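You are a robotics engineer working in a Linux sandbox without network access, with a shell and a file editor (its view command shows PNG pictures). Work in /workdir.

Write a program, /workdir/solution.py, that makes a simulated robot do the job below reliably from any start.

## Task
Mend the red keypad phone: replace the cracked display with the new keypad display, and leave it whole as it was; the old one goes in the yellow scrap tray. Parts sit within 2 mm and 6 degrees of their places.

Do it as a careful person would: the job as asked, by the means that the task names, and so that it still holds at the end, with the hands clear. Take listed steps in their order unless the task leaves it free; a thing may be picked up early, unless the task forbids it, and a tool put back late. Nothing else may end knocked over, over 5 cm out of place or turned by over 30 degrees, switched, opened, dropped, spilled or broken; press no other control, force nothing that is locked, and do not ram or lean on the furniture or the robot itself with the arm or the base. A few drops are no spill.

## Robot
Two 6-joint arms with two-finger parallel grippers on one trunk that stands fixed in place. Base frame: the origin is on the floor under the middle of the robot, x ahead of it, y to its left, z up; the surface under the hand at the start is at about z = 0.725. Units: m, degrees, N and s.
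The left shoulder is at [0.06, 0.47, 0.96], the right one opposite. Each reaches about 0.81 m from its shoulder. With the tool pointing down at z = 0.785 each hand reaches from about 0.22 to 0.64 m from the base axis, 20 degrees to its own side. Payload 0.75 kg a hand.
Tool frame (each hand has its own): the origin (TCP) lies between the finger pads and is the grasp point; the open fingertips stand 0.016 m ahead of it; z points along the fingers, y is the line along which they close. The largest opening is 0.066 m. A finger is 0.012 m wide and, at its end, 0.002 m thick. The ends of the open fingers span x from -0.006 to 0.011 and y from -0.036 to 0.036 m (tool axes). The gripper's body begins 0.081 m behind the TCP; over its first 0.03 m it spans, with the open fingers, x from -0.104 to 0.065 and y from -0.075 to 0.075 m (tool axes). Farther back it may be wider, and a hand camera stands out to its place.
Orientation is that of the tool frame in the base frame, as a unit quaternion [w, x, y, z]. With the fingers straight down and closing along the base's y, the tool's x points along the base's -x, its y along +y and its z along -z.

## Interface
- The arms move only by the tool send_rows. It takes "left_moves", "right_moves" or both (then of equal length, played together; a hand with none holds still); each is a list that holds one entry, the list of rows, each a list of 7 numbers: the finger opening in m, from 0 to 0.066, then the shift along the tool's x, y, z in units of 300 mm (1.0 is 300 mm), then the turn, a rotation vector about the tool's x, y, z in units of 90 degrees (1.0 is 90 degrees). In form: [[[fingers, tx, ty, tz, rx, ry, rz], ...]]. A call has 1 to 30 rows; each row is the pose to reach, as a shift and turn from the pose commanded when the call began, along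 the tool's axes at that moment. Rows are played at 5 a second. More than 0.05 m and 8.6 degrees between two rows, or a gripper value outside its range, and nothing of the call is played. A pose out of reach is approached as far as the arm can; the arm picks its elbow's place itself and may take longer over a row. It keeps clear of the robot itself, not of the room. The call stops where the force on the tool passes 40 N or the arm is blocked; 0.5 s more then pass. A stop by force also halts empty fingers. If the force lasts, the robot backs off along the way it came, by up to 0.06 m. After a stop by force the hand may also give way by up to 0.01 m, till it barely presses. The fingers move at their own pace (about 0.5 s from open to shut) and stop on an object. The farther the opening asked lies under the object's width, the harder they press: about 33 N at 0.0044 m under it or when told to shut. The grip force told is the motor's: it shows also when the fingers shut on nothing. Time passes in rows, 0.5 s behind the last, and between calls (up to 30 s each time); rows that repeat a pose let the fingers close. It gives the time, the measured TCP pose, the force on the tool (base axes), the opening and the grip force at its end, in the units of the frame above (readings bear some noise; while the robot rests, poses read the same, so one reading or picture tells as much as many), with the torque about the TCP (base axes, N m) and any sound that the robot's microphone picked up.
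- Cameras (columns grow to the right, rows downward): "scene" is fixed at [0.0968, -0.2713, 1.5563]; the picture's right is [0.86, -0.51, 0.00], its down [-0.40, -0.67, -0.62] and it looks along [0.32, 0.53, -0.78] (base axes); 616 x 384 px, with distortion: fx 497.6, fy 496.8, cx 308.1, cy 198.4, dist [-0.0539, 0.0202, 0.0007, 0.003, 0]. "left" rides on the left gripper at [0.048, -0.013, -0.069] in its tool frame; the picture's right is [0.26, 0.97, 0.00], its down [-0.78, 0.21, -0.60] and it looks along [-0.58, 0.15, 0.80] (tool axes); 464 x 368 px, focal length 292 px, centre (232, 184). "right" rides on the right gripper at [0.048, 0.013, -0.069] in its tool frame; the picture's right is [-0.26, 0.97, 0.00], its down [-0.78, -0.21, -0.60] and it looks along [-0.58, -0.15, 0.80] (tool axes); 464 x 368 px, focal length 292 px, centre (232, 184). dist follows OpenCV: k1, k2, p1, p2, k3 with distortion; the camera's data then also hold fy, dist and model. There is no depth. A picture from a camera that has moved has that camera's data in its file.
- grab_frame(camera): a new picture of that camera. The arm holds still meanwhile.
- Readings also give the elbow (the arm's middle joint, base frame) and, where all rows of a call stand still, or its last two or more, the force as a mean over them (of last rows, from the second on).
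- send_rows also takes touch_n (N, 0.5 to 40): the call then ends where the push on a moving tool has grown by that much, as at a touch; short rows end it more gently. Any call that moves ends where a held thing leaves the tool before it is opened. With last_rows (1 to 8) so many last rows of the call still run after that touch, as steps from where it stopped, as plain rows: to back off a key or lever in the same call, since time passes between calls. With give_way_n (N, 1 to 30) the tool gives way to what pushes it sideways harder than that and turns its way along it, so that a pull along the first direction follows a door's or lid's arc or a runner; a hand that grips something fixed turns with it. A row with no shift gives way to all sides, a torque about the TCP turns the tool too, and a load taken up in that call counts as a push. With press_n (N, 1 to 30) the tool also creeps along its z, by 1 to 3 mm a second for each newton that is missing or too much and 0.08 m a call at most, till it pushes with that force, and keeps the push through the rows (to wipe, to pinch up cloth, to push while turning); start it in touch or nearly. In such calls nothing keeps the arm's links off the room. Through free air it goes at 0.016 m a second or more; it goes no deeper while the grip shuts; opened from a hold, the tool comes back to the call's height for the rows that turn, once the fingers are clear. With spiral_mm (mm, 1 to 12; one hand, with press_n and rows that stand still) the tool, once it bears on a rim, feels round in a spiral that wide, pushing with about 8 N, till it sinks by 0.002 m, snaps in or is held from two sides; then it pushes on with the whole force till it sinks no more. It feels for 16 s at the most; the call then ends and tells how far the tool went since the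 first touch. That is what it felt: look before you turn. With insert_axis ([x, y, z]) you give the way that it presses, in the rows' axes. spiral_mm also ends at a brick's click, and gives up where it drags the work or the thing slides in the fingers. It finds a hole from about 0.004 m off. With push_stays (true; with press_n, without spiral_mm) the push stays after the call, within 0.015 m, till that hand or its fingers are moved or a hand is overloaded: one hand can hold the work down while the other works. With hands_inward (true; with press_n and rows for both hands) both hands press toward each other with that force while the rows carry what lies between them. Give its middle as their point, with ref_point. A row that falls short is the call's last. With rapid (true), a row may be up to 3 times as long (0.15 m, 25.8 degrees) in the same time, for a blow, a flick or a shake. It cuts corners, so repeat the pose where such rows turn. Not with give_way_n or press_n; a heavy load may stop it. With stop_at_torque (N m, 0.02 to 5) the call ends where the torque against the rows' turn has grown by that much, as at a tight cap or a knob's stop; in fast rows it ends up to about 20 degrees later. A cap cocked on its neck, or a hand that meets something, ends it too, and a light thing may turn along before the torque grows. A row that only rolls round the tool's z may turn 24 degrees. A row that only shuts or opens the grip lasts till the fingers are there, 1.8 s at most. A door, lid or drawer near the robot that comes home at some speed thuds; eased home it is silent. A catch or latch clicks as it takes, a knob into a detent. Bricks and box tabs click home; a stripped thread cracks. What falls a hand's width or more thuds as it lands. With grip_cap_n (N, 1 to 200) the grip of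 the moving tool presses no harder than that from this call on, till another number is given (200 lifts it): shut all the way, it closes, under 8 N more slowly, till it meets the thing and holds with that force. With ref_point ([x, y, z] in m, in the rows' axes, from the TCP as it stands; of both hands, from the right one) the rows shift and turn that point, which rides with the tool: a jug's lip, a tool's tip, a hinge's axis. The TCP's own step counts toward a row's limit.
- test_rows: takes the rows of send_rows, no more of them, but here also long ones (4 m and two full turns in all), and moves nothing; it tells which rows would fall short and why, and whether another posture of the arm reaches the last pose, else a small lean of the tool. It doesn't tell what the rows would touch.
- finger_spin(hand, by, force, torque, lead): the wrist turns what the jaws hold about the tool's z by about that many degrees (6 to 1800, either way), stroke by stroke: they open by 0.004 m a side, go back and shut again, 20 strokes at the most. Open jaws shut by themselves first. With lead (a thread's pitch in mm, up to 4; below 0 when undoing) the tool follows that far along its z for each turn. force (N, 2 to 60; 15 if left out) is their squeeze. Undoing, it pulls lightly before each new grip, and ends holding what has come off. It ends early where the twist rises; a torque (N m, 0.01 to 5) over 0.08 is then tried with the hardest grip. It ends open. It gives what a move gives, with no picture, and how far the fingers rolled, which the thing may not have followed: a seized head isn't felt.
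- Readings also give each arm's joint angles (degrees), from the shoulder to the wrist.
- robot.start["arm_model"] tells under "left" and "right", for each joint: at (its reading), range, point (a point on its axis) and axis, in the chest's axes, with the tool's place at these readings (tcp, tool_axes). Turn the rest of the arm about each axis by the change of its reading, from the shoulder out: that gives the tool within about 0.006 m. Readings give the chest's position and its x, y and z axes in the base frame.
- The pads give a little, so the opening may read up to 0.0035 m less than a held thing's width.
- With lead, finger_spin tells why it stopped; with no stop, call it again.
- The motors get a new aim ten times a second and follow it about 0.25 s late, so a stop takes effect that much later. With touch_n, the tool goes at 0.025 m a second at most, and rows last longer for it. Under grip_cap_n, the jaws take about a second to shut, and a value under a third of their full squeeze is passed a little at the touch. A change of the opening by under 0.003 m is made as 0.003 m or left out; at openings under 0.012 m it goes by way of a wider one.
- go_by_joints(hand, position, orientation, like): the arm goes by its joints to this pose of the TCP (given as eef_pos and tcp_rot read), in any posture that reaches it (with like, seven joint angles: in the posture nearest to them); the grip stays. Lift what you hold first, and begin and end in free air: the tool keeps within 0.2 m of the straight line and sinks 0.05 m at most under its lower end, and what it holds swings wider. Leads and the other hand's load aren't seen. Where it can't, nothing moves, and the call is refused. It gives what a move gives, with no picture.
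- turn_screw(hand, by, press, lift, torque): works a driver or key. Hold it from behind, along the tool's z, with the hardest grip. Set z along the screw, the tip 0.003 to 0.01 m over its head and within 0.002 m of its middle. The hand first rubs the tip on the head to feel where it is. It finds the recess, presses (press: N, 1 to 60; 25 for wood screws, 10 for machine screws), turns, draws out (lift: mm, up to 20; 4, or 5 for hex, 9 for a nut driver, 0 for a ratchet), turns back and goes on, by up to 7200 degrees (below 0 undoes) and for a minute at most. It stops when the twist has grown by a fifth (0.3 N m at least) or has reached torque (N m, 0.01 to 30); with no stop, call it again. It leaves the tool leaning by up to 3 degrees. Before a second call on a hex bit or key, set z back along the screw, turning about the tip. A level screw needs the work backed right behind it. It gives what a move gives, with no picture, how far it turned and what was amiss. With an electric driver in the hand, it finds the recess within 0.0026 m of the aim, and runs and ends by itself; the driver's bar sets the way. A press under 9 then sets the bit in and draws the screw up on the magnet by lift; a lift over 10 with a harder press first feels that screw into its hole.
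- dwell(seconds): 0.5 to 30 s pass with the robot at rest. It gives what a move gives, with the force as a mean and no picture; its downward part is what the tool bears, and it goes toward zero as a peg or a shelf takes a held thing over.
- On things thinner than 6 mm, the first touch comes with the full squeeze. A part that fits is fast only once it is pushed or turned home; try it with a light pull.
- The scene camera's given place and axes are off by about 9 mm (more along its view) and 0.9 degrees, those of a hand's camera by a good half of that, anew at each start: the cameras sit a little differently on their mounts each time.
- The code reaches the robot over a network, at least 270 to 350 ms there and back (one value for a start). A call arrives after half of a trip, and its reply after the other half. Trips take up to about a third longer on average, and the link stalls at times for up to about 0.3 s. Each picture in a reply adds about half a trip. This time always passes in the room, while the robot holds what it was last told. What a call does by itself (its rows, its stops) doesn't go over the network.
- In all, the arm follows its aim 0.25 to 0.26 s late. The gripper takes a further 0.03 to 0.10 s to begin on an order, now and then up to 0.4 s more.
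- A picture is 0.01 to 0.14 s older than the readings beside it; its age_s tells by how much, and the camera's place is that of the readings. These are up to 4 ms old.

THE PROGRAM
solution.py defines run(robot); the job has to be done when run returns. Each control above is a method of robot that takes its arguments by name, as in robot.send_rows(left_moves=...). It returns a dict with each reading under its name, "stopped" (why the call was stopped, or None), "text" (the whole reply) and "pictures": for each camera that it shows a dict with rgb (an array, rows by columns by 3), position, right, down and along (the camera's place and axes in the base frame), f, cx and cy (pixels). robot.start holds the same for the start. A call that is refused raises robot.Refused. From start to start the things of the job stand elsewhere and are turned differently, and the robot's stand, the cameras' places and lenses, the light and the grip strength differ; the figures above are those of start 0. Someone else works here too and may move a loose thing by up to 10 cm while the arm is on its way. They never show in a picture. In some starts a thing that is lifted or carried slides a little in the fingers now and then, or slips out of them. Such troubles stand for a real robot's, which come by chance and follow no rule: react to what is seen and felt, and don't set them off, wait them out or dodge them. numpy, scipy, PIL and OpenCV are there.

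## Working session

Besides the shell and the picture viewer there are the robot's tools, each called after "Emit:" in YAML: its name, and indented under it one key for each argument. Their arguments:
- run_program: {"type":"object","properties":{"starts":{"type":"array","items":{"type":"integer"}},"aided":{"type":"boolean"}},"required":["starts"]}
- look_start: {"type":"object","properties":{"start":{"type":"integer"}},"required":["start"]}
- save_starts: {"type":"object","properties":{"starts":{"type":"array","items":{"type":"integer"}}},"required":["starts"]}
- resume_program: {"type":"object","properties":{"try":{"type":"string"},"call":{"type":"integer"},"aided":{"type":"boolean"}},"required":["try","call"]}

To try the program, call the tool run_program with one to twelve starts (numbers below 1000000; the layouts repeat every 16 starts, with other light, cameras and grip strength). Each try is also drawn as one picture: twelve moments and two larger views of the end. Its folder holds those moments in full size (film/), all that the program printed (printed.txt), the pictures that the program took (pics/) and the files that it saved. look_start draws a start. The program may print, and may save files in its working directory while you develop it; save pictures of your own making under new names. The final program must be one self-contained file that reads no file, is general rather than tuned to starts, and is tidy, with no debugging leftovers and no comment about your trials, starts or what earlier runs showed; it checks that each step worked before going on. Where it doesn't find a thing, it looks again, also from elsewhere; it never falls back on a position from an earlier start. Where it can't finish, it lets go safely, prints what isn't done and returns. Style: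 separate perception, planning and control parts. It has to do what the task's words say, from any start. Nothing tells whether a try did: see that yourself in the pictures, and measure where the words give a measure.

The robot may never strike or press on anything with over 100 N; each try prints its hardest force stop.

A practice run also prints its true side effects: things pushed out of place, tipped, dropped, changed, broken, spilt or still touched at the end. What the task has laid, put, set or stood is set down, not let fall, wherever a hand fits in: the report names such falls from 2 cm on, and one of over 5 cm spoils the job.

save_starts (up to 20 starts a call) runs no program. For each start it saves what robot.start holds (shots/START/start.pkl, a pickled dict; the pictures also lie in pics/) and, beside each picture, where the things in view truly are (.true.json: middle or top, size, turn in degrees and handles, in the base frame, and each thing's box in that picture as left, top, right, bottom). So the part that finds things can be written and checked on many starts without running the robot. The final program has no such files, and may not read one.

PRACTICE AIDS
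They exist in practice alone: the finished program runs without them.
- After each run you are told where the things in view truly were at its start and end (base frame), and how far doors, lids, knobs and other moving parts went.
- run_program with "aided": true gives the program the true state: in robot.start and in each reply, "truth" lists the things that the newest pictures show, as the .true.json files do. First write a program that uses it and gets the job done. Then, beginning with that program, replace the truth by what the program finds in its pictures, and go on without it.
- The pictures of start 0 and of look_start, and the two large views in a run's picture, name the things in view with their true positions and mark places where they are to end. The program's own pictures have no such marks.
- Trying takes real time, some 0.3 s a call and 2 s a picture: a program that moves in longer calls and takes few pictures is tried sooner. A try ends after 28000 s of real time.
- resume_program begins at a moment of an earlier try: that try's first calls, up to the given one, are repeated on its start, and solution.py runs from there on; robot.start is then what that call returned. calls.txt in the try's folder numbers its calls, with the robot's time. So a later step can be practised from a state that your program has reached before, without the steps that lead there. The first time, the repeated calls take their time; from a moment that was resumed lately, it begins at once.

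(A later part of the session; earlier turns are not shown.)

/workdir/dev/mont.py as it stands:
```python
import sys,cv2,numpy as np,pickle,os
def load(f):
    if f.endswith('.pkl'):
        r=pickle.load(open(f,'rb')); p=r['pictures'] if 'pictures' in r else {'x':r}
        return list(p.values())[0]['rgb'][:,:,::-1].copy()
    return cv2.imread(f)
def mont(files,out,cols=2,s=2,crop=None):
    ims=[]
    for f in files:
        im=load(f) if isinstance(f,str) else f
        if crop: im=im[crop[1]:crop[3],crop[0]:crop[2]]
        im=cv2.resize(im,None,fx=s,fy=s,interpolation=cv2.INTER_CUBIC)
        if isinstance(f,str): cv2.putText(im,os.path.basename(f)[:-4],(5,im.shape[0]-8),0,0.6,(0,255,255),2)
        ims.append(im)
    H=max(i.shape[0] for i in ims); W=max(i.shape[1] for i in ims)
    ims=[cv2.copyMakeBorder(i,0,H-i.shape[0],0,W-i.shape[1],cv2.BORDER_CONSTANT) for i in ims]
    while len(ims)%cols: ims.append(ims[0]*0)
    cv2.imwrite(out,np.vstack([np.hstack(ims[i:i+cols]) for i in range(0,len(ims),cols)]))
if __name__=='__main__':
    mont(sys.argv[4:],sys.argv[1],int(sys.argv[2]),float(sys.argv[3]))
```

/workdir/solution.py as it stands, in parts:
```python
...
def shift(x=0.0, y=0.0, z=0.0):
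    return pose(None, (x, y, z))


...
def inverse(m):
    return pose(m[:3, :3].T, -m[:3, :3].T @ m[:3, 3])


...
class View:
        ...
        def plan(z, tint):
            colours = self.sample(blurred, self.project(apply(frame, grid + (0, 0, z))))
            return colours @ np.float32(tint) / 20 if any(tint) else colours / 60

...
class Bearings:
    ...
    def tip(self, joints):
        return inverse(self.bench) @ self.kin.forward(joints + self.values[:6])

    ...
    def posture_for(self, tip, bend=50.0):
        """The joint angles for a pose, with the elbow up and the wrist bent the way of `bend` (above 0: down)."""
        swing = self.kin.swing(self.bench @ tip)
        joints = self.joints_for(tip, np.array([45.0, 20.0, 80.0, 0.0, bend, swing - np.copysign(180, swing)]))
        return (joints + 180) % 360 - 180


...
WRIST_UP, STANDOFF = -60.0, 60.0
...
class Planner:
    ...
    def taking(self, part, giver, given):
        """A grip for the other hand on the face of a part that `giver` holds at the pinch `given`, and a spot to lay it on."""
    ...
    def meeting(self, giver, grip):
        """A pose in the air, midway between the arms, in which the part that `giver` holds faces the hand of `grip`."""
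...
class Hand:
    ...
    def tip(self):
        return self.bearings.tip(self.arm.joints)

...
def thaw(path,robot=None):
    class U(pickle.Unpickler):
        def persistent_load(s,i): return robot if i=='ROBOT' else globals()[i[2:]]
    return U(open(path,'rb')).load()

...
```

```bash
cd /workdir; cat > tmp/pl5.py <<'EOF'
import os,json,glob,sys; os.chdir('/workdir/tmp'); open('log.txt','w').close()
exec(open('/workdir/solution.py').read())
class Fake: Refused=KeyError
J,_,_,_=thaw('/workdir/runs/077_start55/s8.state',Fake())
g=J.hands[0]; t=J.hands[1]
print(g.held.name, g.arm.joints, t.arm.joints, len(t.bearings.sightings))
grip,place=J.plan.taking(g.held,g,g.pinch); w=J.plan.meeting(g,grip); print(J.plan.note)
q1=g.bearings.posture_for(w@inverse(g.grasp),WRIST_UP)
for q in np.linspace(g.arm.joints,q1,9): m=g.bearings.tip(q); print('giver',q,m[:3,3],m[:3,2])
for so in (60,110):
  q1=t.bearings.posture_for(w@shift(z=so)@grip.tip,WRIST_UP)
  for q in np.linspace(t.arm.joints,q1,11): m=inverse(w)@t.bearings.tip(q); print('taker',q,m[:3,3],m[:3,2], t.bearings.tip(q)[2,3].round())
EOF
python3 tmp/pl5.py
```

```text
new display [  46.85   28.75   94.86    6.41   45.11 -139.92] [ 18.67  -8.88 113.52  -0.1   76.53  18.2 ] 1
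('ease 23.2', array([   2.16, -175.83,  219.91,   68.19,   18.73,  -25.57]))
giver [  46.85   28.75   94.86    6.41   45.11 -139.92] [ 15.05 -70.03  89.19] [ 0.09 -0.2  -0.98]
giver [  46.27   30.29   96.32    0.42   29.25 -127.22] [ 59.34 -86.63  85.82] [ 0.29 -0.3  -0.91]
giver [  45.69   31.83   97.79   -5.57   13.39 -114.52] [  92.86 -106.55   93.16] [ 0.44 -0.42 -0.79]
giver [  45.11   33.37   99.25  -11.57   -2.47 -101.82] [ 112.51 -128.99  108.51] [ 0.53 -0.55 -0.64]
giver [ 44.53  34.91 100.71 -17.56 -18.33 -89.12] [ 116.6  -151.81  129.04] [ 0.55 -0.69 -0.47]
giver [ 43.94  36.46 102.17 -23.55 -34.19 -76.42] [ 105.12 -171.87  152.24] [ 0.5  -0.82 -0.28]
giver [ 43.36  38.   103.63 -29.55 -50.05 -63.72] [  79.75 -185.53  176.22] [ 0.39 -0.92 -0.09]
giver [ 42.78  39.54 105.09 -35.54 -65.9  -51.01] [  43.79 -189.26  199.77] [ 0.24 -0.97  0.1 ]
giver [ 42.2   41.08 106.55 -41.53 -81.76 -38.31] [   1.86 -180.32  222.26] [ 0.06 -0.96  0.27]
taker [ 18.67  -8.88 113.52  -0.1   76.53  18.2 ] [  29.34 -104.3   359.69] [ 0.46 -0.82 -0.34] 244.0
taker [ 20.46  -6.06 114.52  -5.42  62.83   3.98] [ 76.84 -92.84 346.8 ] [ 0.62 -0.72 -0.32] 227.0
taker [ 22.24  -3.25 115.52 -10.75  49.12 -10.23] [116.55 -75.08 329.36] [ 0.75 -0.58 -0.32] 216.0
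taker [ 24.03  -0.44 116.53 -16.07  35.42 -24.45] [146.23 -52.96 305.44] [ 0.84 -0.43 -0.35] 212.0
taker [ 25.81   2.37 117.53 -21.39  21.72 -38.66] [163.89 -29.27 274.31] [ 0.88 -0.26 -0.41] 213.0
taker [ 27.6    5.18 118.53 -26.72   8.01 -52.88] [168.05  -7.21 236.67] [ 0.86 -0.09 -0.5 ] 216.0
taker [ 29.38   7.99 119.53 -32.04  -5.69 -67.09] [157.96  10.11 194.73] [ 0.78  0.05 -0.62] 220.0
taker [ 31.17  10.8  120.53 -37.36 -19.39 -81.31] [133.89  20.22 151.96] [ 0.65  0.17 -0.74] 225.0
taker [ 32.95  13.61 121.53 -42.69 -33.1  -95.52] [ 97.21  21.72 112.67] [ 0.47  0.25 -0.85] 230.0
taker [  34.73   16.42  122.53  -48.01  -46.8  -109.74] [50.53 14.54 81.32] [ 0.25  0.29 -0.92] 236.0
taker [  36.52   19.23  123.53  -53.33  -60.5  -123.95] [-2.5 -0.  61.8] [ 0.    0.31 -0.95] 242.0
taker [ 18.67  -8.88 113.52  -0.1   76.53  18.2 ] [  29.34 -104.3   359.69] [ 0.46 -0.82 -0.34] 244.0
taker [ 19.76  -6.67 115.06  -6.13  62.51   4.31] [ 77.94 -93.71 353.45] [ 0.63 -0.72 -0.31] 228.0
taker [ 20.85  -4.46 116.59 -12.16  48.49  -9.58] [118.42 -75.95 343.15] [ 0.76 -0.57 -0.3 ] 220.0
taker [ 21.93  -2.25 118.13 -18.19  34.47 -23.47] [148.53 -53.19 326.23] [ 0.86 -0.41 -0.32] 218.0
taker [ 23.02  -0.04 119.66 -24.22  20.45 -37.36] [166.36 -28.54 301.42] [ 0.9  -0.23 -0.37] 221.0
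taker [ 24.1    2.16 121.2  -30.25   6.43 -51.25] [170.49  -5.61 269.15] [ 0.88 -0.06 -0.47] 227.0
taker [ 25.19   4.37 122.73 -36.28  -7.59 -65.14] [160.23  12.21 231.56] [ 0.8   0.08 -0.59] 234.0
taker [ 26.27   6.58 124.27 -42.31 -21.61 -79.03] [135.83  22.27 192.34] [ 0.67  0.2  -0.72] 240.0
taker [ 27.36   8.79 125.8  -48.34 -35.62 -92.92] [ 98.67  23.2  156.13] [ 0.48  0.27 -0.83] 246.0
taker [  28.45   10.99  127.34  -54.37  -49.64 -106.81] [ 51.32  15.2  127.85] [ 0.25  0.3  -0.92] 252.0
taker [  29.53   13.2   128.87  -60.4   -63.66 -120.69] [ -2.5  -0.  111.8] [ 0.    0.31 -0.95] 259.0
```

Emit:
resume_program:
  try: "075_start55"
  call: 146
  aided: true

```text
start 55: the program ran to its end; ended at 565 s after 241 calls; force stops 0; side effects: none; picture: runs/079_start55/film.png
truly, at the start (base frame, m): new keypad display middle [0.367, 0.075, 0.738], turned -90.0 degrees; grey keypad middle [0.342, 0.17, 0.763], turned -90.0 degrees; keypad phone body middle [0.37, 0.17, 0.753], turned -90.0 degrees; steel display bezel middle [0.391, 0.17, 0.76], turned -90.0 degrees; red front cover middle [0.37, 0.17, 0.76], turned -90.0 degrees; cracked display middle [0.391, 0.17, 0.758], turned -90.0 degrees; scrap top [0.37, -0.01, 0.733], turned -90.0 degrees; yellow scrap tray middle [0.37, -0.01, 0.74], turned -90.0 degrees; phone vice middle [0.37, 0.17, 0.742], turned -90.0 degrees; green repair mat middle [0.37, 0.17, 0.73], turned -90.0 degrees; charger switch middle [0.525, -0.15, 0.747], turned to -12.0 degrees (shut -12.0, open 12.0); spare battery middle [0.55, 0.265, 0.727], turned -84.0 degrees; red screwdriver middle [0.57, 0.013, 0.732], turned -86.0 degrees; battery charger middle [0.57, -0.12, 0.737], turned -90.0 degrees
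truly, at the end (base frame, m): new keypad display middle [0.392, 0.17, 0.758], turned -90.0 degrees; white key board middle [0.371, 0.245, 0.732], turned -91.0 degrees; grey keypad middle [0.372, 0.245, 0.737], turned -90.0 degrees; keypad phone body middle [0.37, 0.17, 0.753], turned -90.0 degrees; steel display bezel middle [0.366, 0.374, 0.731], turned -90.0 degrees; red front cover middle [0.369, 0.312, 0.733], turned -90.0 degrees; cracked display middle [0.373, -0.012, 0.735], turned -138.0 degrees; scrap top [0.372, -0.011, 0.733], turned -90.0 degrees; phone vice middle [0.37, 0.17, 0.742], turned -90.0 degrees; heat knob middle [0.563, -0.457, 0.761], turned to 0.0 degrees (shut 0.0, open 120.0); green repair mat middle [0.37, 0.17, 0.73], turned -90.0 degrees; spare battery middle [0.55, 0.265, 0.727], turned -84.0 degrees; spare battery middle [0.562, 0.18, 0.727], turned -93.0 degrees; battery charger middle [0.57, -0.12, 0.737], turned -90.0 degrees; stand rest middle [0.653, 0.592, 0.764], turned to 0.0 degrees (shut -15.0, open 30.0); yellow cleaning sponge middle [0.665, 0.215, 0.733]
truly, parts that move: charger switch turns from -12 (shut) to 12 (open) degrees: -12 at the start, -12 to -12 on the way, -12 at the end; heat knob turns from 0 (shut) to 120 (open) degrees: 0 at the start, 0 to 0 on the way, 0 at the end; stand rest turns from -15 (shut) to 30 (open) degrees: 0 at the start, 0 to 0 on the way, 0 at the end
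trouble: a move ended early (stopped in row 7 (left hand): the held thing left the tool; the commanded pose is now the measured one)
trouble: the vice is not where it was
```

```bash
cd /workdir; cut -c1-190 runs/079_start55/log.txt | grep -v "settle" | head -120; ls runs/079_start55
```

```text
STEP 7 fit new display call 145 t 210.3
        rise [ 0.09 -0.96 -1.19 -0.2  -0.01 -0.22]
        travel [ 0.61 -1.04  0.43 -0.14  0.02  0.17]
   spot v036 new display edges False 6 (array([ 14., -66.,  21., 176.,  -5.,   2.]), '0.95 0.95')
   TRUE new keypad display [ 10. -70.   7.] yaw 177.0 tilt 166
USE right
        JUMP [ 18.35  -9.94 113.45   0.01  76.54  18.29] 1
        JUMP [  70.09   47.14   57.    -24.25   41.49 -141.64] 1
        travel [ 0.64 -0.28  0.99 -0.05 -0.   -0.03]
   mount [ 2.26 -6.67  1.48 -0.2   0.14  0.53] 0.96 108 [0.14 0.09 0.26 0.27 0.26 0.17]
   bench [-2.95  2.71  1.61 -0.62 -0.73 -0.56] 1.00 260 [81, 81, 260, 260, 260]
USE left
        JUMP [ 18.34  -9.95 113.46   0.01  76.54  18.29] 1
        JUMP [  50.79   12.49  107.57  -19.43   49.01 -118.18] 1
        travel [ 0.61  0.01  0.24  0.07  0.05 -0.08]
   bench [-1.48 -0.18 -0.22  0.33  0.23 -0.12] 1.00 231 [71, 71, 231, 231, 231]
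PLAN parking new display left pinch 6 lean 12 z 3.6 op 46 [-50. -87.   0.] cost 3.5 spare [161] clear [45] swing [46]
        travel [-0.09  1.63 -0.95  0.09  0.11  0.06]
    v040 new dis at [ 14.6  -68.32  14.06 165.3   -3.85   3.13] 1.00 165
PLAN parking new display left pinch 6 lean 6 z 3.4 op 42 [-50. -87.   0.] cost 12.4 spare [176] clear [54] swing [48]
        travel [ 0.63 -0.4  -0.99 -0.11 -0.18 -0.1 ]
    v041 new dis at [ 15.35 -69.08  13.91 165.66  -4.5    1.04] 1.00 146
    v042 new dis at [ 15.27 -68.93  12.63 167.17  -4.52  -0.  ] 0.93 153
    v043 new dis at [ 15.21 -69.02  11.97 167.67  -4.58  -0.42] 0.92 152
    v044 new dis at [ 15.5  -68.35  11.59 168.4   -4.24  -0.66] 0.92 151
        before [  0.22   0.94   3.2  179.04   0.52  -9.57]
        lift [-0.41  0.89 12.09  0.25  0.07 -0.09] [-0.9  0.8 -0.2]
    v045 new dis at [ 14.58 -67.64  25.46 166.24  -3.3    1.8 ] 0.92 118
        grasp [  -0.35    0.4     5.08 -178.24   -1.44    6.4 ] op 34.8 F [-0.9  0.8 -0.2]
PLAN taking new display right pinch 5 lean 18 [-50. -87.   0.] ease 23.0 [   1.75 -177.25  219.86   68.24   18.65  -25.67]
        rise [-0.81  1.32 -0.82  0.2   0.02  0.14]
        JUMP [ 42.54  41.49 106.27 -40.41 -82.02 -39.42] 8
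    v046 new dis at [  -0.43 -179.72  214.     68.33   15.42  -27.23] 0.75 97
        grasp [  -0.27   -0.04    4.36 -178.09   -0.54   11.91] op 34.8 F [ 0.2 -0.8  0.5]
        JUMP [  38.3    18.14  126.47  -47.95  -58.81 -129.36] 9
      RIVAL 0.56 0.56 -> 0.72 0.72 [-0.07  0.12 -0.14  1.55  0.66 -0.06]
    v047 new dis at [  -5.25 -184.02  211.34   71.47   21.91  -25.29] 0.72 133
      over 60.0 [ 5.77 -3.89  5.94 -5.78 -1.7  -3.93] [ 0.2 -0.2 -0.2]
      RIVAL 0.60 0.60 -> 0.64 0.64 [-0.16  0.06 -0.9   0.15  1.96  0.2 ]
    v048 new dis at [  -4.96 -183.25  210.46   68.33   23.99  -23.  ] 0.64 118
      over 25 [-2.01 -1.48 -0.9  -1.8   3.61 -0.19] [-0.1  0.7 -0.4]
      RIVAL 0.61 0.61 -> 0.72 0.72 [-0.27 -0.19 -0.98  0.17  2.06 -0.07]
    v049 new dis at [  -4.65 -183.47  209.7    67.96   23.28  -24.02] 0.72 134
      over 12 [-0.56  0.74  0.12  0.97 -0.13 -0.  ] [ 0.5  0.5 -0.2]
      RIVAL 0.58 0.58 -> 0.64 0.64 [-0.    0.06  0.03  0.68 -0.16  0.01]
    v050 new dis at [  -3.7  -183.91  209.46   68.05   21.06  -25.49] 0.64 118
      over -1.5 [-0.4  -0.45  0.26  2.13 -0.78  0.83] [ 1.   0.5 -1.1]
        JUMP [ 18.35  -9.94 113.45   0.01  76.54  18.29] 11
        JUMP [ 62.18  50.42  55.35  11.1   60.67 147.7 ] 8
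        travel [-0.   -0.22 -0.61 -0.13 -0.16  0.25]
    v051 new dis at [-50.4  -87.26  45.74  -1.8   -0.85   0.58] 0.94 149
        grasp [ -2.54  -0.27   1.11  17.06 -12.53  88.21] op 49.8 F [1.3 2.8 0.8]
        down [ 0.19 -0.54  0.28 -0.21  0.05 -0.09] [-0.2 -0.7 -0.3]
        down [ 0.63  0.65 -0.15  0.21 -0.23  0.1 ] [1.9 2.3 2.6]
        rise [-0.95 -0.77 -1.83 -0.16  0.35 -0.1 ]
    v052 new dis at [-49.23 -86.2   -1.87  -0.09   0.22   0.18] 0.93 169
USE left
        rise [ 1.77  1.08  2.03  0.19 -0.25 -0.17]
        JUMP [ 18.34  -9.95 113.46   0.01  76.54  18.29] 1
        JUMP [  50.99   12.74  107.19  -19.28   49.47 -118.54] 1
        travel [ 1.91  0.61  0.7  -0.08 -0.18 -0.1 ]
   bench [ 1.47  0.11  0.53 -0.31 -0.22  0.13] 1.00 224 [69, 69, 224, 224, 224]
PLAN fitting new display left pinch 0 lean -3 z 2.6 op 47 [24.  0.  0.] cost 6.7 spare [135, 151, 142] clear [10, 82, 88] swing [56, 42, 41]
        travel [-1.59 -1.8   0.38 -0.04 -0.03 -0.26]
      RIVAL 0.54 0.54 -> 0.74 0.73 [ 3.6   0.18  7.48 -4.03 -6.02  1.68]
    v054 new dis at [ -64.6  -104.51    7.57   -3.74   -5.86    3.58] 0.74 136
PLAN parking new display left pinch 0 lean -18 z 1.8 op 46 [ -60. -102.    0.] cost 19.3 spare [124, 96] clear [15, 29] swing [61, 58]
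        travel [-0.6   0.02 -0.02  0.12 -0.03 -0.24]
      RIVAL 0.64 0.56 -> 1.00 0.90 [-4.1  -1.79 -6.6   2.81  6.35 -1.75]
    v055 new dis at [ -68.42 -107.8    -0.24   -0.64    0.62    1.97] 1.00 169
PLAN parking new display left pinch 0 lean -9 z 3.1 op 47 [ -70. -102.    0.] cost 17.2 spare [116, 121] clear [9, 9] swing [61, 59]
        travel [-1.32 -0.09  0.2  -0.15  0.02 -0.13]
    v056 new dis at [ -68.43 -107.69   -0.13   -0.38    0.65    2.04] 1.00 155
    v057 new dis at [ -68.19 -107.52   -0.42   -0.35    0.5     2.16] 1.00 186
    v058 new dis at [ -68.03 -107.53   -0.4    -0.34    0.54    2.24] 1.00 187
    v059 new dis at [ -67.95 -107.4    -0.44   -0.23    0.38    2.08] 0.99 186
        before [ 0.28 -0.33  2.74  0.19  8.45  0.26]
        lift [ 0.13  0.18 11.7  -0.   -0.12 -0.1 ] [ 0.1 -0.8 -0.9]
    v060 new dis at [ -67.81 -107.33   11.21   -0.44    0.41    1.97] 0.99 153
        grasp [-0.07  0.06  2.79  0.28  8.41  0.17] op 35.1 F [ 0.1 -0.8 -0.9]
      TEXT ['stopped in row 7 (left hand): the held thing left the tool; the commanded pose is now the measured one']
TROUBLE a move ended early (stopped in row 7 (left hand): the held thing left the tool; the commanded pose is now the measured one)
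      truth new keypad display [0.301, 0.062, 0.731] -88.0 0
      truth white key board [0.371, 0.245, 0.732] -91.0 0
      truth grey keypad [0.372, 0.245, 0.737] -90.0 3
      truth keypad phone body [0.37, 0.17, 0.753] -90.0 0
      truth steel display bezel [0.366, 0.374, 0.731] -90.0 0
      truth red front cover [0.369, 0.312, 0.733] -90.0 0
      truth cracked display [0.372, -0.012, 0.735] -138.0 0
      truth yellow scrap tray [0.371, -0.01, 0.74] -90.0 0
      truth phone vice [0.37, 0.17, 0.742] -90.0 0
STEP 8 fit new display call 302 t 436.7
        rise [-0.01 -0.24 -2.51 -0.09 -0.01  0.26]
USE left
        travel [-0.14  1.11 -0.3   0.28  0.26 -0.13]
   bench [-0.2   0.22 -0.43  0.01  0.07 -0.  ] 1.00 223 [68, 69, 223, 223, 223]
        travel [-0.6  -0.43  0.83  0.32  0.2  -0.28]
   spot v062 new display edges False 4 (array([ -68., -108.,   -0.,    0.,    0.,    2.]), '0.97 0.97')
   TRUE new keypad display [ -69. -108.    2.] yaw 2.0 tilt 0
PLAN fitting new display left pinch 0 lean -9 z 3.1 op 47 [24.  0.  0.] cost 20.1 spare [116, 133, 124] clear [8, 94, 100] swing [61, 42, 42]
        travel [-0.19  0.28  1.23  0.25 -0.15  0.05]
    v063 new dis at [ -66.86 -108.43    0.02    0.13    0.4     2.09] 1.00 158
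    v064 new dis at [ -66.52 -108.     -0.05   -0.12    0.38    2.25] 0.96 178
    v065 new dis at [ -66.46 -107.85   -0.1    -0.16    0.34    2.28] 0.96 179
    v066 new dis at [ -66.29 -107.96   -0.13   -0.22    0.31    2.15] 0.94 176
        before [-0.15  1.13  3.02  0.31  8.57 -0.04]
        lift [-0.24  0.67 11.32 -0.01 -0.24 -0.22] [ 2.2 -1.4 -1.5]
    v067 new dis at [ -66.55 -105.85   11.55   -0.14   -0.04    1.95] 0.99 152
        grasp [-0.28  0.06  3.15  0.46  8.79 -0.05] op 35.1 F [ 2.2 -1.4 -1.5]
        rise [ 0.27  0.37 -0.3   0.03 -0.03  0.17]
        travel [ 1.45  1.56  0.04  0.03 -0.3   0.17]
    v068 new dis off [ 0.06  1.91 18.81  0.16  2.98  0.15] 0.89 136 / 0.97 127 dpred [ 0.2   0.34 -0.57]
        grasp [-0.29  0.06  3.12  0.4   8.55 -0.03] op 35.1 F [ 0.2 -0.6 -0.4]
    v069 new dis off [-1.69 -0.23  9.92 -0.24  2.88 -0.14] 0.90 138 / 0.98 127 dpred [-0.13  0.15  0.06]
        grasp [-0.27  0.06  3.15  0.56  8.5   0.  ] op 35.1 F [ 1.2 -1.5 -0.6]
    v070 new dis off [-3.2   0.64  5.55  0.23  3.17  0.14] 0.97 148 / 0.88 100 dpred [-0.9  -0.15  0.11]
        grasp [-0.28  0.05  3.12  0.52  8.58  0.02] op 35.1 F [ 0.   0.  -0.4]
    v071 new dis off [10.42  0.35  0.6  -0.22  1.77 -0.05] 0.89 135 / 0.82 103 dpred [10.21  0.24 -0.12]
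        grasp [-0.31  0.06  3.06  0.45  9.61 -0.07] op 35.1 F [-4.8  1.4  3.1]
      tilted [ 1.    0.82 -0.14 -0.32]
calls.txt
film
film.png
log.txt
pics
printed.txt
s7.state
s8.state
s9.state
solution.py
v036.jpg
v036.pkl
v037.jpg
v037.pkl
v038.jpg
v038.pkl
v039.jpg
v039.pkl
v040.jpg
v040.pkl
v041.jpg
v041.pkl
v042.jpg
v042.pkl
v043.jpg
v043.pkl
v044.jpg
v044.pkl
v045.jpg
v045.pkl
v046.jpg
v046.pkl
v047.jpg
v047.pkl
v048.jpg
v048.pkl
v049.jpg
v049.pkl
v050.jpg
v050.pkl
v051.jpg
v051.pkl
v052.jpg
v052.pkl
v053.jpg
v053.pkl
v054.jpg
v054.pkl
v055.jpg
v055.pkl
v056.jpg
v056.pkl
v057.jpg
v057.pkl
v058.jpg
v058.pkl
v059.jpg
v059.pkl
v060.jpg
v060.pkl
v061.jpg
v061.pkl
v062.jpg
v062.pkl
v063.jpg
v063.pkl
v064.jpg
v064.pkl
v065.jpg
v065.pkl
v066.jpg
v066.pkl
v067.jpg
v067.pkl
v068.jpg
v068.pkl
v069.jpg
v069.pkl
v070.jpg
v070.pkl
v071.jpg
v071.pkl
v072.jpg
v072.pkl
v073.jpg
v073.pkl
v074.jpg
v074.pkl
v075.jpg
v075.pkl
v076.jpg
v076.pkl
v077.jpg
v077.pkl
v078.jpg
v078.pkl
v079.jpg
v079.pkl
v080.jpg
v080.pkl
v081.jpg
v081.pkl
v082.jpg
v082.pkl
v083.jpg
v083.pkl
v084.jpg
v084.pkl
v085.jpg
v085.pkl
v086.jpg
v086.pkl
```

View /workdir/runs/079_start55/film.png

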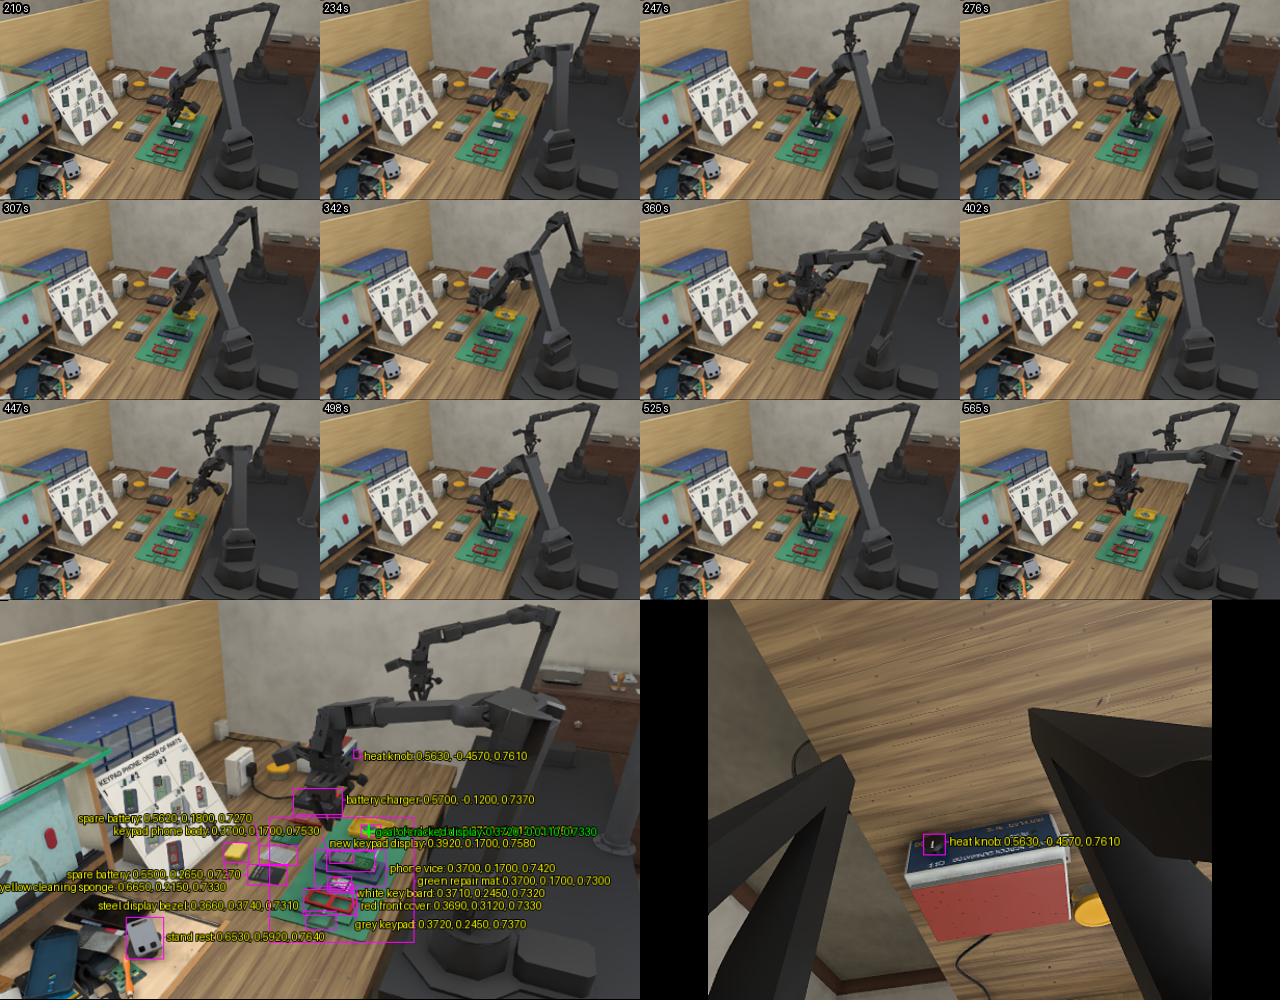

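```bash
cd /workdir; cut -c1-190 runs/079_start55/log.txt | grep -v "settle" | sed -n '118,175p'; cd runs/079_start55; python3 ../../dev/mont.py /workdir/tmp/m.png 3 0.5 v046.jpg v047.jpg v050.jpg v052.jpg v053.jpg v054.jpg v070.jpg v071.jpg v072.jpg
```

```text
    v071 new dis off [10.42  0.35  0.6  -0.22  1.77 -0.05] 0.89 135 / 0.82 103 dpred [10.21  0.24 -0.12]
        grasp [-0.31  0.06  3.06  0.45  9.61 -0.07] op 35.1 F [-4.8  1.4  3.1]
      tilted [ 1.    0.82 -0.14 -0.32]
    v072 new dis off [ 7.24  0.87  1.22 -0.5   0.53 -0.  ] 0.98 148 / 0.74 95 dpred [ 4.39 -0.23  0.14]
        grasp [-0.25  0.07  3.02  0.86  8.84 -0.08] op 35.1 F [ 1.4 -1.   5.8]
      flat [1.2  0.85 1.07 0.71]
        rise [ 1.33 -0.89  0.06  0.   -0.11  0.12]
    v073 new dis off [14.25  0.36  1.12 -0.21  2.26 -0.69] 0.95 177 / 0.76 157 dpred [6.65 0.72 0.03]
      released [1.71 1.53 0.19 0.01] flush [0.39 0.43 0.1  0.14]
PLAN fitting new display left pinch 0 lean 18 z 3.8 op 47 [24.  0.  0.] cost 1.6 spare [216, 224, 217] clear [45, 32, 35] swing [41, 43, 43]
        travel [ 0.62 -0.4  -0.63 -0.    0.12 -0.16]
    vice 0.97 181 / 0.57 158 dpred [-5.31 -1.36  0.26]
TROUBLE the vice is not where it was
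      truth new keypad display [0.385, 0.17, 0.759] -91.0 2
      truth white key board [0.371, 0.245, 0.732] -91.0 0
      truth grey keypad [0.372, 0.245, 0.737] -90.0 3
      truth keypad phone body [0.37, 0.17, 0.753] -90.0 0
      truth steel display bezel [0.366, 0.374, 0.731] -90.0 0
      truth red front cover [0.369, 0.312, 0.733] -90.0 0
      truth cracked display [0.372, -0.012, 0.735] -138.0 0
      truth phone vice [0.37, 0.17, 0.742] -90.0 0
      truth yellow scrap tray [0.372, -0.011, 0.74] -90.0 0
STEP 9 fit new display call 349 t 507.5
USE left
        travel [-1.34 -0.34  0.22 -0.12  0.12  0.09]
   bench [15.66  0.08 -1.32  0.36  0.87 -0.83] 1.00 203 [62, 62, 73, 203, 203]
FOLLOW [15.66  0.08  0.    0.    0.   -0.83]
        travel [-1.11 -0.99  0.05  0.04  0.17  0.2 ]
   spot v076 new display edges False 6 (array([18.,  0., 28.,  0.,  1., -1.]), '0.99 0.99')
   TRUE new keypad display [15.  0. 30.] yaw -1.0 tilt 2
PLAN fitting new display left pinch 0 lean -3 z 2.6 op 47 [24.  0.  0.] cost 4.2 spare [161, 156, 148] clear [70, 77, 82] swing [39, 40, 40]
        travel [ 0.57  0.49  0.98  0.09 -0.08  0.1 ]
    v077 new dis off [-6.19  0.33  1.22 -0.    2.42 -0.69] 0.97 182 / 1.00 196 dpred [-1.81 -2.22 -1.08]
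    v078 new dis off [-6.03  0.3   1.06  0.02  2.71 -0.78] 0.96 180 / 0.98 205 dpred [ 0.02  0.18 -0.08]
    v079 new dis off [-6.26  0.32  0.88 -0.29  2.57 -0.7 ] 0.95 178 / 0.97 143 dpred [-0.53  0.27 -0.1 ]
        before [ 0.85 -0.31  2.64  0.15  3.09 -0.25]
        lift [ 0.83 -0.69 13.03 -0.11 -0.24  0.03] [ 2.3 -1.5 -0.8]
    v080 new dis off [-6.91  0.81 13.41 -0.29  2.8  -0.66] 0.92 140 / 0.99 132 dpred [-0.53  1.11 -0.89]
        grasp [ 1.58  0.05  2.59  0.26  2.73 -0.23] op 35.1 F [ 2.3 -1.5 -0.8]
        rise [ 0.34  0.42 -0.25  0.   -0.23  0.12]
        travel [-0.85 -0.78  1.21  0.08  0.01 -0.07]
    v081 new dis off [-1.84 -1.33 21.86  0.02  2.88 -0.19] 0.88 135 / 0.95 127 dpred [ 0.58 -0.58  1.3 ]
        grasp [ 1.55  0.03  2.54  0.16  2.77 -0.15] op 35.1 F [-0.8  0.1 -0.6]
    v082 new dis off [-1.98  0.19 11.08 -0.01  3.14 -0.14] 0.90 138 / 0.95 128 dpred [ 0.35 -0.61 -0.5 ]
        grasp [ 1.56  0.05  2.58  0.27  2.72 -0.21] op 35.1 F [-0.1  0.6 -1.2]
    v083 new dis off [-2.13 -0.    5.81  0.13  3.29  0.02] 0.99 152 / 0.97 139 dpred [-0.17  0.13  0.2 ]
        grasp [ 1.6   0.04  2.65  0.19  2.58 -0.19] op 35.1 F [ 0.2 -0.3 -1. ]
    v084 new dis off [ 0.05  0.12  0.55 -0.12  1.83 -0.39] 0.92 141 / 1.00 120 dpred [-0.8  -0.12 -0.27]
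        grasp [ 1.56  0.04  2.54  0.28  3.81 -0.26] op 35.1 F [-4.2  2.2  4.7]
      tilted [ 0.93  0.81 -0.24 -0.36]
    v085 new dis off [ 0.23  0.26 -0.13 -0.23  0.28 -0.17] 0.91 139 / 0.98 120 dpred [0.05 0.13 0.11]
        grasp [ 1.6   0.05  2.54  0.52  3.43 -0.26] op 35.1 F [ 0.4 -2.5  4.3]
      flat [-0.33 -0.52 -0.26 -0.45]
        rise [ 0.53 -1.01  0.85 -0.32 -0.13  0.28]
    v086 new dis off [ 0.57 -0.15  0.24 -0.28  0.05 -0.22] 0.99 186 / 0.97 193 dpred [ 0.5  -0.09  0.25]
      released [-0.04 -0.26  0.21 -0.01] flush [0.39 0.43 0.1  0.14]
        rise [ 0.42 -0.67  1.36 -0.18 -0.28  0.27]
        JUMP [ 18.35  -9.94 113.45   0.01  76.54  18.29] 1
```

View /workdir/tmp/m.png

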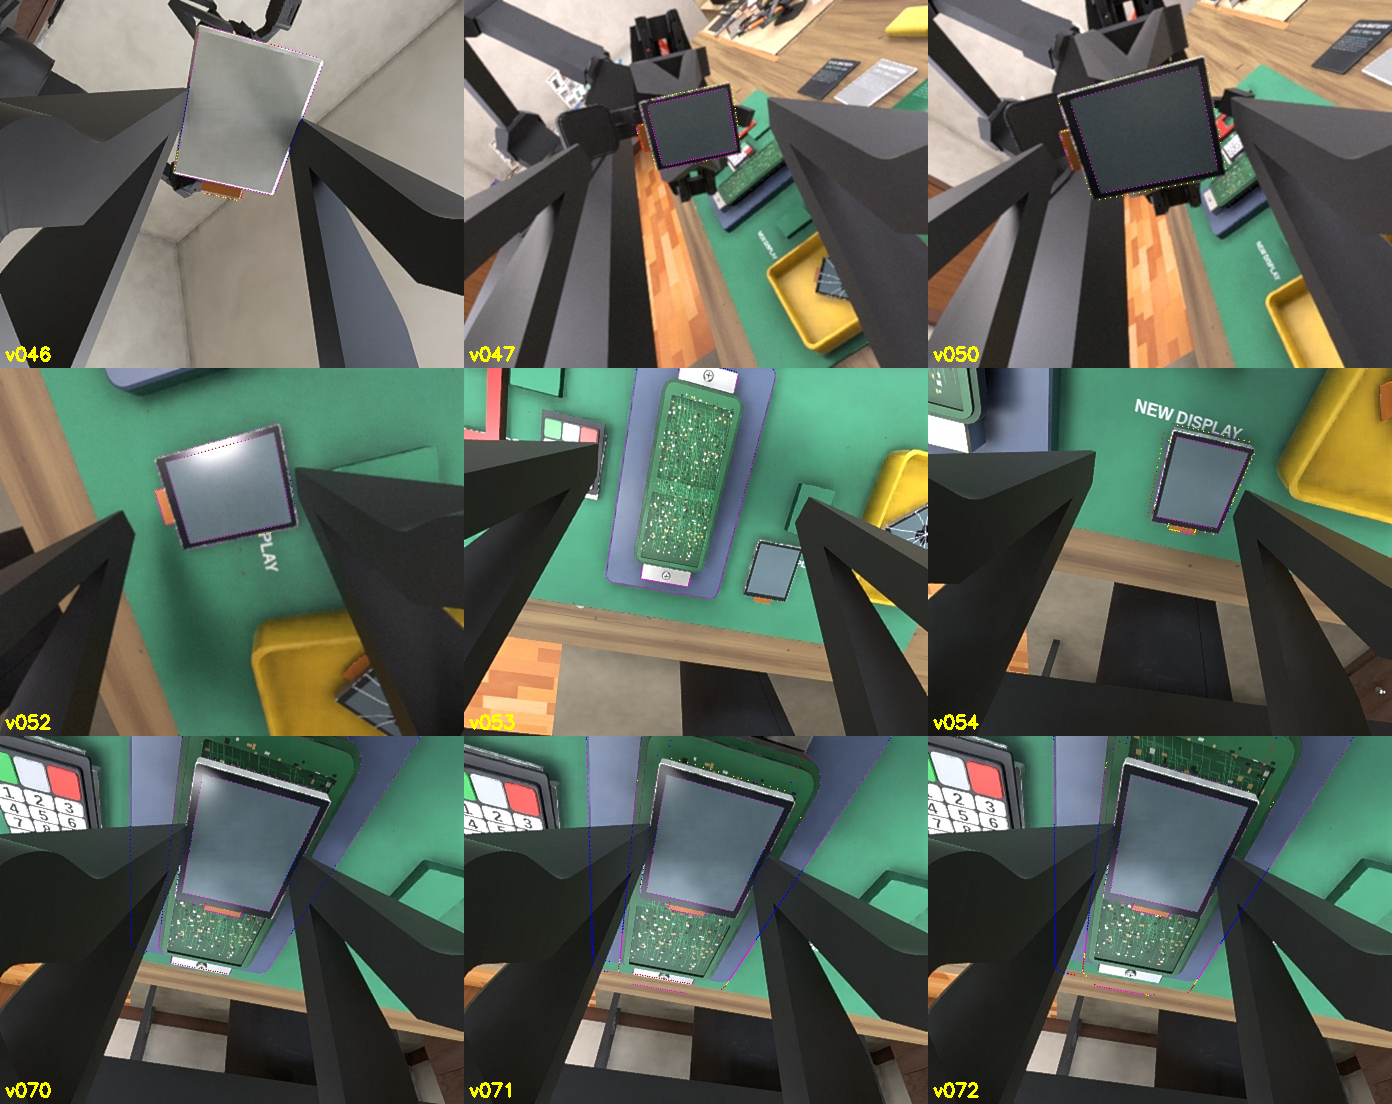

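```bash
cd /workdir; sed -n 1,200p src/b_see.py; cat dev/off.py
```

```text
# -------------------------------------------------------------- perception

BRIGHT = np.array([1.0, 1.0, 1.0]) / 3
RED = np.array([1.0, -0.5, -0.5])
GREEN = np.array([-0.5, 1.0, -0.5])
YELLOW = np.array([0.6, 0.2, -0.8])
BLUE_ON_GREEN = np.array([0.0, -1.0, 1.0])
STEEL = np.array([1.1, -0.425, -0.425])
STEEL_ON_BLUE = np.array([1.0, 0.0, -1.0])
ANY = np.zeros(3)


def contrast(step, tint):
    """How much a step in colour rises along `tint`; for the tint ANY, its size."""
    return np.where(tint.any(-1), (step * tint).sum(-1), 0.5 * np.linalg.norm(step, axis=-1))


class Edges:
    """Sample points of a thing's edges. Across each, toward the inside, the colour rises along `tint`."""

    def __init__(self, points, along, outward, tint):
        self.points = np.array(points, float)
        self.along, self.outward, self.tint = (
            np.array(np.broadcast_to(a, self.points.shape), float) for a in (along, outward, tint))

    def __add__(self, other):
        return Edges(*(np.vstack([a, b]) for a, b in zip(self.fields(), other.fields())))

    def fields(self):
        return self.points, self.along, self.outward, self.tint

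    def where(self, keep):
        return Edges(*(a[keep] for a in self.fields()))

    def untinted(self):
        return Edges(self.points, self.along, self.outward, ANY)

    def moved(self, m):
        r = m[:3, :3].T
        return Edges(apply(m, self.points), self.along @ r, self.outward @ r, self.tint)

    def faces(self, eye):
        return ((eye - self.points) * self.outward).sum(1) > 0

    def silhouette(self, eye, bottom):
        """The outline of an upright prism with this top: walls that face the eye show the end that is farther from it."""
        points = self.points.copy()
        points[self.faces(eye) == (eye[2] > bottom), 2] = bottom
        return Edges(points, self.along, self.outward, self.tint)

    def not_behind(self, eye, low, high):
        """The edges that a box from `low` to `high` leaves in sight."""
        a, b = ((np.array(corner) - self.points) / (eye - self.points + 1e-9) for corner in (low, high))
        return self.where(np.maximum(np.minimum(a, b).max(1), 0) > np.maximum(a, b).min(1))


def rectangle(x0, x1, half_width, z, tint, y=0.0, radius=1.5, spacing=1.3, sides=(0, 1, 2, 3)):
    """Edges of a level rectangle with round corners; its sides are numbered left, near, right, far."""
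    corners = np.array([(x1 - radius, half_width - radius), (x0 + radius, half_width - radius),
                        (x0 + radius, radius - half_width), (x1 - radius, radius - half_width)]) + (0, y)
    points, angles = [], []
    for k in sides:
        side = corners[(k + 1) % 4] - corners[k]
        arc = int(radius * np.pi / 2 / spacing) if radius > 2 else 0
        count = max(2, int(np.linalg.norm(side) / spacing))
        points += [corners[k]] * arc + [corners[k] + side * (i + 0.5) / count for i in range(count)]
        angles += [k + (i + 0.5) / arc for i in range(arc)] + [k + 1] * count
    angles = np.array(angles) * np.pi / 2
    outward = np.c_[np.cos(angles), np.sin(angles), np.zeros(len(angles))]
    return Edges(np.c_[points, np.full(len(points), z)] + radius * outward, np.cross((0, 0, 1), outward), outward, tint)


def block(x0, x1, half_width, z0, z1):
    return np.array([(x, y, z) for z in (z0, z1) for x in (x0, x1) for y in (-half_width, half_width)], float)


def finger_edges(opening):
    edges = None
    back = np.linspace(2, 34, 24)[:, None]
    for side in (-1, 1):
        y = side * (opening / 2 - 0.1)
        far, near = np.array([-0.357, side * 0.1, -1]), np.array([0.207, side * 0.427, -1])
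        end = np.linspace(-3.4, 3.4, 10)[:, None] * (1, 0, 0) + (0, y, 0)
        finger = (Edges(end, (1, 0, 0), (0, 0, 1), -BRIGHT)
                  + Edges((-FINGER_HALF, y, 0) + back * far, far, (-1, 0, 0), -BRIGHT)
                  + Edges((FINGER_HALF, y + side * FINGER_THICK, 0) + back * near, near, (1, 0, 0), -BRIGHT))
        edges = finger if edges is None else edges + finger
    return edges


def finger_points(opening, lengths, sides=(-1, 1)):
    """Points round the fingers, at these lengths behind their ends."""
    return np.array([(x + slope * t, side * (opening / 2 + depth + flare * t), -t)
                     for side in sides for t in lengths for x, slope in ((-FINGER_HALF, -0.36), (0, 0), (FINGER_HALF, 0.21))
                     for depth, flare in ((0, 0.1), (FINGER_THICK, 0.43))])


class Match:
    """A fitted pose (thing to camera), and how much of the thing's outline bears it out."""

    def __init__(self, found, seen, in_sight, points):
        self.pose, self.seen, self.in_sight = found, seen, in_sight
        self.share, self.whole = seen / max(in_sight, 1), seen / points

    def good(self, least=0.6):
        return self.seen >= 50 and self.share >= least


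class View:
    """One picture."""

    def __init__(self, picture):
        self.image = cv2.GaussianBlur(picture["rgb"].astype(np.float32), (0, 0), 0.7)
        self.focal = picture["f"]
        self.centre = np.array([picture["cx"], picture["cy"]]) - 0.5
        self.barrel = picture["dist"][0] if "dist" in picture else 0.0
        self.camera = pose(square_up(np.array([picture["right"], picture["down"], picture["along"]]).T),
                           np.array(picture["position"]) * 1000)
        self.hidden = np.ones(self.image.shape[:2], np.uint8)
        self.hidden[3:-3, 3:-3] = 0

    def project(self, points):
        flat = points[..., :2] / np.maximum(points[..., 2:], 1.0)
        return flat * (1 + self.barrel * np.minimum((flat ** 2).sum(-1, keepdims=True), 1)) * self.focal + self.centre

    @staticmethod
    def sample(image, pixels, kind=cv2.INTER_LINEAR):
        grid = np.clip(pixels.reshape(len(pixels), -1, 2), -9, 9999).astype(np.float32)
        values = cv2.remap(image, grid, None, kind, borderMode=cv2.BORDER_REPLICATE)
        return values.reshape(pixels.shape[:-1] + image.shape[2:])

    def shadow_of(self, points, margin=3):
        mask = np.zeros_like(self.hidden)
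        hull = cv2.convexHull(np.clip(self.project(points), -4000, 4000).round().astype(np.int32))
        cv2.fillConvexPoly(mask, hull, 1)
        return cv2.dilate(mask, np.ones((2 * margin + 1, 2 * margin + 1)))

    def hide_fingers(self, mount, opening):
        for side in (-1, 1):
            self.hidden |= self.shadow_of(apply(mount, finger_points(opening, (0, 55), [side])))

    def normals(self, edges):
        """Pixels of edges given in the camera's frame, and their outward normals in the picture."""
        pixels = self.project(edges.points)
        along = unit(self.project(edges.points + 0.1 * edges.along) - pixels)
        normals = along[:, ::-1] * (1, -1)
        outward = self.project(edges.points + 0.1 * edges.outward) - pixels
        return pixels, normals * np.where((normals * outward).sum(1) < 0, -1, 1)[:, None]

    def search(self, edges, reach, weakest=5.0):
        """For each edge point: where the picture's edge lies, if one is found within `reach` pixels."""
        pixels, normals = self.normals(edges)
        spots = np.arange(-reach - 1, reach + 1.01, 0.25)
        lines = pixels[:, None] + spots[:, None] * normals[:, None]
        profile = self.sample(self.image, lines)
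        blocked = self.sample(self.hidden, lines[:, 4:-4], cv2.INTER_NEAREST) > 0
        spots, drop = spots[4:-4], np.where(blocked, 0, contrast(profile[:, :-8] - profile[:, 8:], edges.tint[:, None]))
        best = (drop * (1 - 0.4 * (spots / reach) ** 2)).argmax(1)
        peak = drop[np.arange(len(drop)), best]
        weight = np.clip(drop - 0.7 * peak[:, None], 0, None) * (np.abs(spots - spots[best][:, None]) < 2)
        offset = (weight * spots).sum(1) / (weight.sum(1) + 1e-9)
        middle = len(spots) // 2
        seen = ~blocked[:, max(middle - 6, 0):middle + 7].any(1)
        found = seen & (peak > weakest) & (best > 0) & (best < len(spots) - 1)
        return pixels + offset[:, None] * normals, normals, seen, found

    def fit(self, model, guess, sigma, reaches=(8, 5, 3, 3), start=None):
        """Fits the edges model(eye). `sigma` tells how far (mm, degrees, in the thing's axes) `guess` may be off."""
        m = guess if start is None else start
        prior = np.diag(1 / np.array(sigma, float) ** 2)
        for reach in reaches:
            edges = model(inverse(m)[:3, 3])
            targets, normals, seen, found = self.search(edges.moved(m), reach)
            scale = max(0.45, reach / 6)
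            for _ in range(5):
                points = apply(m, edges.points)
                miss = ((self.project(points) - targets) * normals).sum(1)
                depth = np.maximum(points[:, 2:], 1.0)
                slope = np.c_[normals, -(normals * points[:, :2] / depth).sum(1)] * self.focal / depth @ m[:3, :3]
                jac = np.c_[slope, np.radians(np.cross(edges.points, slope))]
                weight = found / (1 + (miss / scale) ** 2) / (3 * scale) ** 2
                info = jac.T @ (jac * weight[:, None]) + prior
                m = m @ to_pose(-np.linalg.solve(info, jac.T @ (weight * miss) + prior @ to_six(inverse(guess) @ m)))
        good = ((found & (np.abs(miss) < 1.0)) * np.where(edges.tint.any(1), 1.0, 0.85)).sum()
        self.fits = getattr(self, "fits", []) + [(edges, m, seen, found, miss)]  #DEV
        self.spread = np.sqrt(np.diag(np.linalg.inv(info)))  #DEV
        return Match(m, good, seen.sum(), len(seen))

    def scan(self, model, guess, spans, spacing, width=2.0):
        """The shift of `guess` (along the thing's axes) at which its edges stand out best, to about `width` pixels."""
        axes = [np.arange(-int(s / spacing), int(s / spacing) + 1) * spacing for s in spans]
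        shifts = np.stack(np.meshgrid(*axes, indexing="ij"), -1).reshape(-1, 3)
        edges = model(inverse(guess)[:3, 3]).moved(guess)
        image = cv2.GaussianBlur(self.image, (0, 0), width * 0.7)
        step = width * self.normals(edges)[1]
        pixels = self.project(edges.points + (shifts @ guess[:3, :3].T)[:, None])
        drop = contrast(self.sample(image, pixels - step) - self.sample(image, pixels + step), edges.tint)
        scores = (np.tanh(drop / 25) * (self.sample(self.hidden, pixels, cv2.INTER_NEAREST) == 0)).mean(1)
import os,sys,glob
os.chdir('/workdir/tmp')
for f in ('../src/a_geom.py','../src/b_see.py','../src/b_parts.py','../dev/dbg.py'): exec(open(f).read())
os.chdir('/workdir')
def getv(f):
    d=pickle.load(open(glob.glob(f)[0],'rb')); v=View(list(d['pictures'].values())[0]); v.d=d; v.rgb=list(d['pictures'].values())[0]['rgb']
    v.M=d['mount']@inverse(d['tip']); v.name=os.path.basename(glob.glob(f)[0]); return v
def rect(v,z,x0,x1,y0,y1,s=8,M=None,d=10,gain=1):
    M=v.M if M is None else M
    xs=np.arange(x1,x0,-1/s); ys=np.arange(y1,y0,-1/s)
    X,Y=np.meshgrid(xs,ys,indexing='ij'); uv=v.project(apply(M,np.stack([X,Y,X*0+z],-1)))
    im=cv2.remap(v.rgb[:,:,::-1],uv[...,0].astype(np.float32),uv[...,1].astype(np.float32),cv2.INTER_CUBIC)
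    im=np.clip(im*float(gain),0,255).astype(np.uint8)
    for x in range(int(np.ceil(x0/d))*d,int(x1)+1,d):
        r=int(round((x1-x)*s)); cv2.line(im,(0,r),(10,r),(255,255,0),1); cv2.putText(im,str(x),(12,r+4),0,0.4,(255,255,0),1)
        for y in range(int(np.ceil(y0/d))*d,int(y1)+1,d): cv2.circle(im,(int(round((y1-y)*s)),r),1,(255,0,255),-1)
    for y in range(int(np.ceil(y0/d))*d,int(y1)+1,d):
        u=int(round((y1-y)*s)); cv2.line(im,(u,0),(u,10),(255,255,0),1); cv2.putText(im,str(y),(u-10,22),0,0.4,(255,255,0),1)
    return im
def tile(ims,cols,out='tmp/m.png'):
    H=max(i.shape[0] for i in ims); W=max(i.shape[1] for i in ims)
    ims=[cv2.copyMakeBorder(i,0,H-i.shape[0],0,W-i.shape[1],cv2.BORDER_CONSTANT) for i in ims]
    while len(ims)%cols: ims.append(ims[0]*0)
    cv2.imwrite(out,np.vstack([np.hstack(ims[i:i+cols]) for i in range(0,len(ims),cols)]))
import re
KEY={'cover':'COVER','keypad':'KEYS','bezel':'BEZEL','cracked':'OLD_DISPLAY','new':'NEW_DISPLAY','scrap':'TRAY'}
def logged(run,which):
    """(view, kind, pose in W) for the logged fits of a thing"""
    for l in open(run+'/log.txt'):
        m=re.match(r'\s+(v\d+) (\w+).*? (off|at) \[(.*?)\] ([\d.]+)',l)
        if not m or m.group(2)!=which: continue
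        th=globals()[KEY[which]]; W=to_pose(np.array(m.group(4).split(),float))
        if m.group(3)=='off': W=th.seat@W
        v=getv(run+'/'+m.group(1)+'.pkl'); v.hide_fingers(v.d['mount'],v.d['opening'])
        yield v,('held' if v.d['held'] else 'rest')+'-'+m.group(3),W
```

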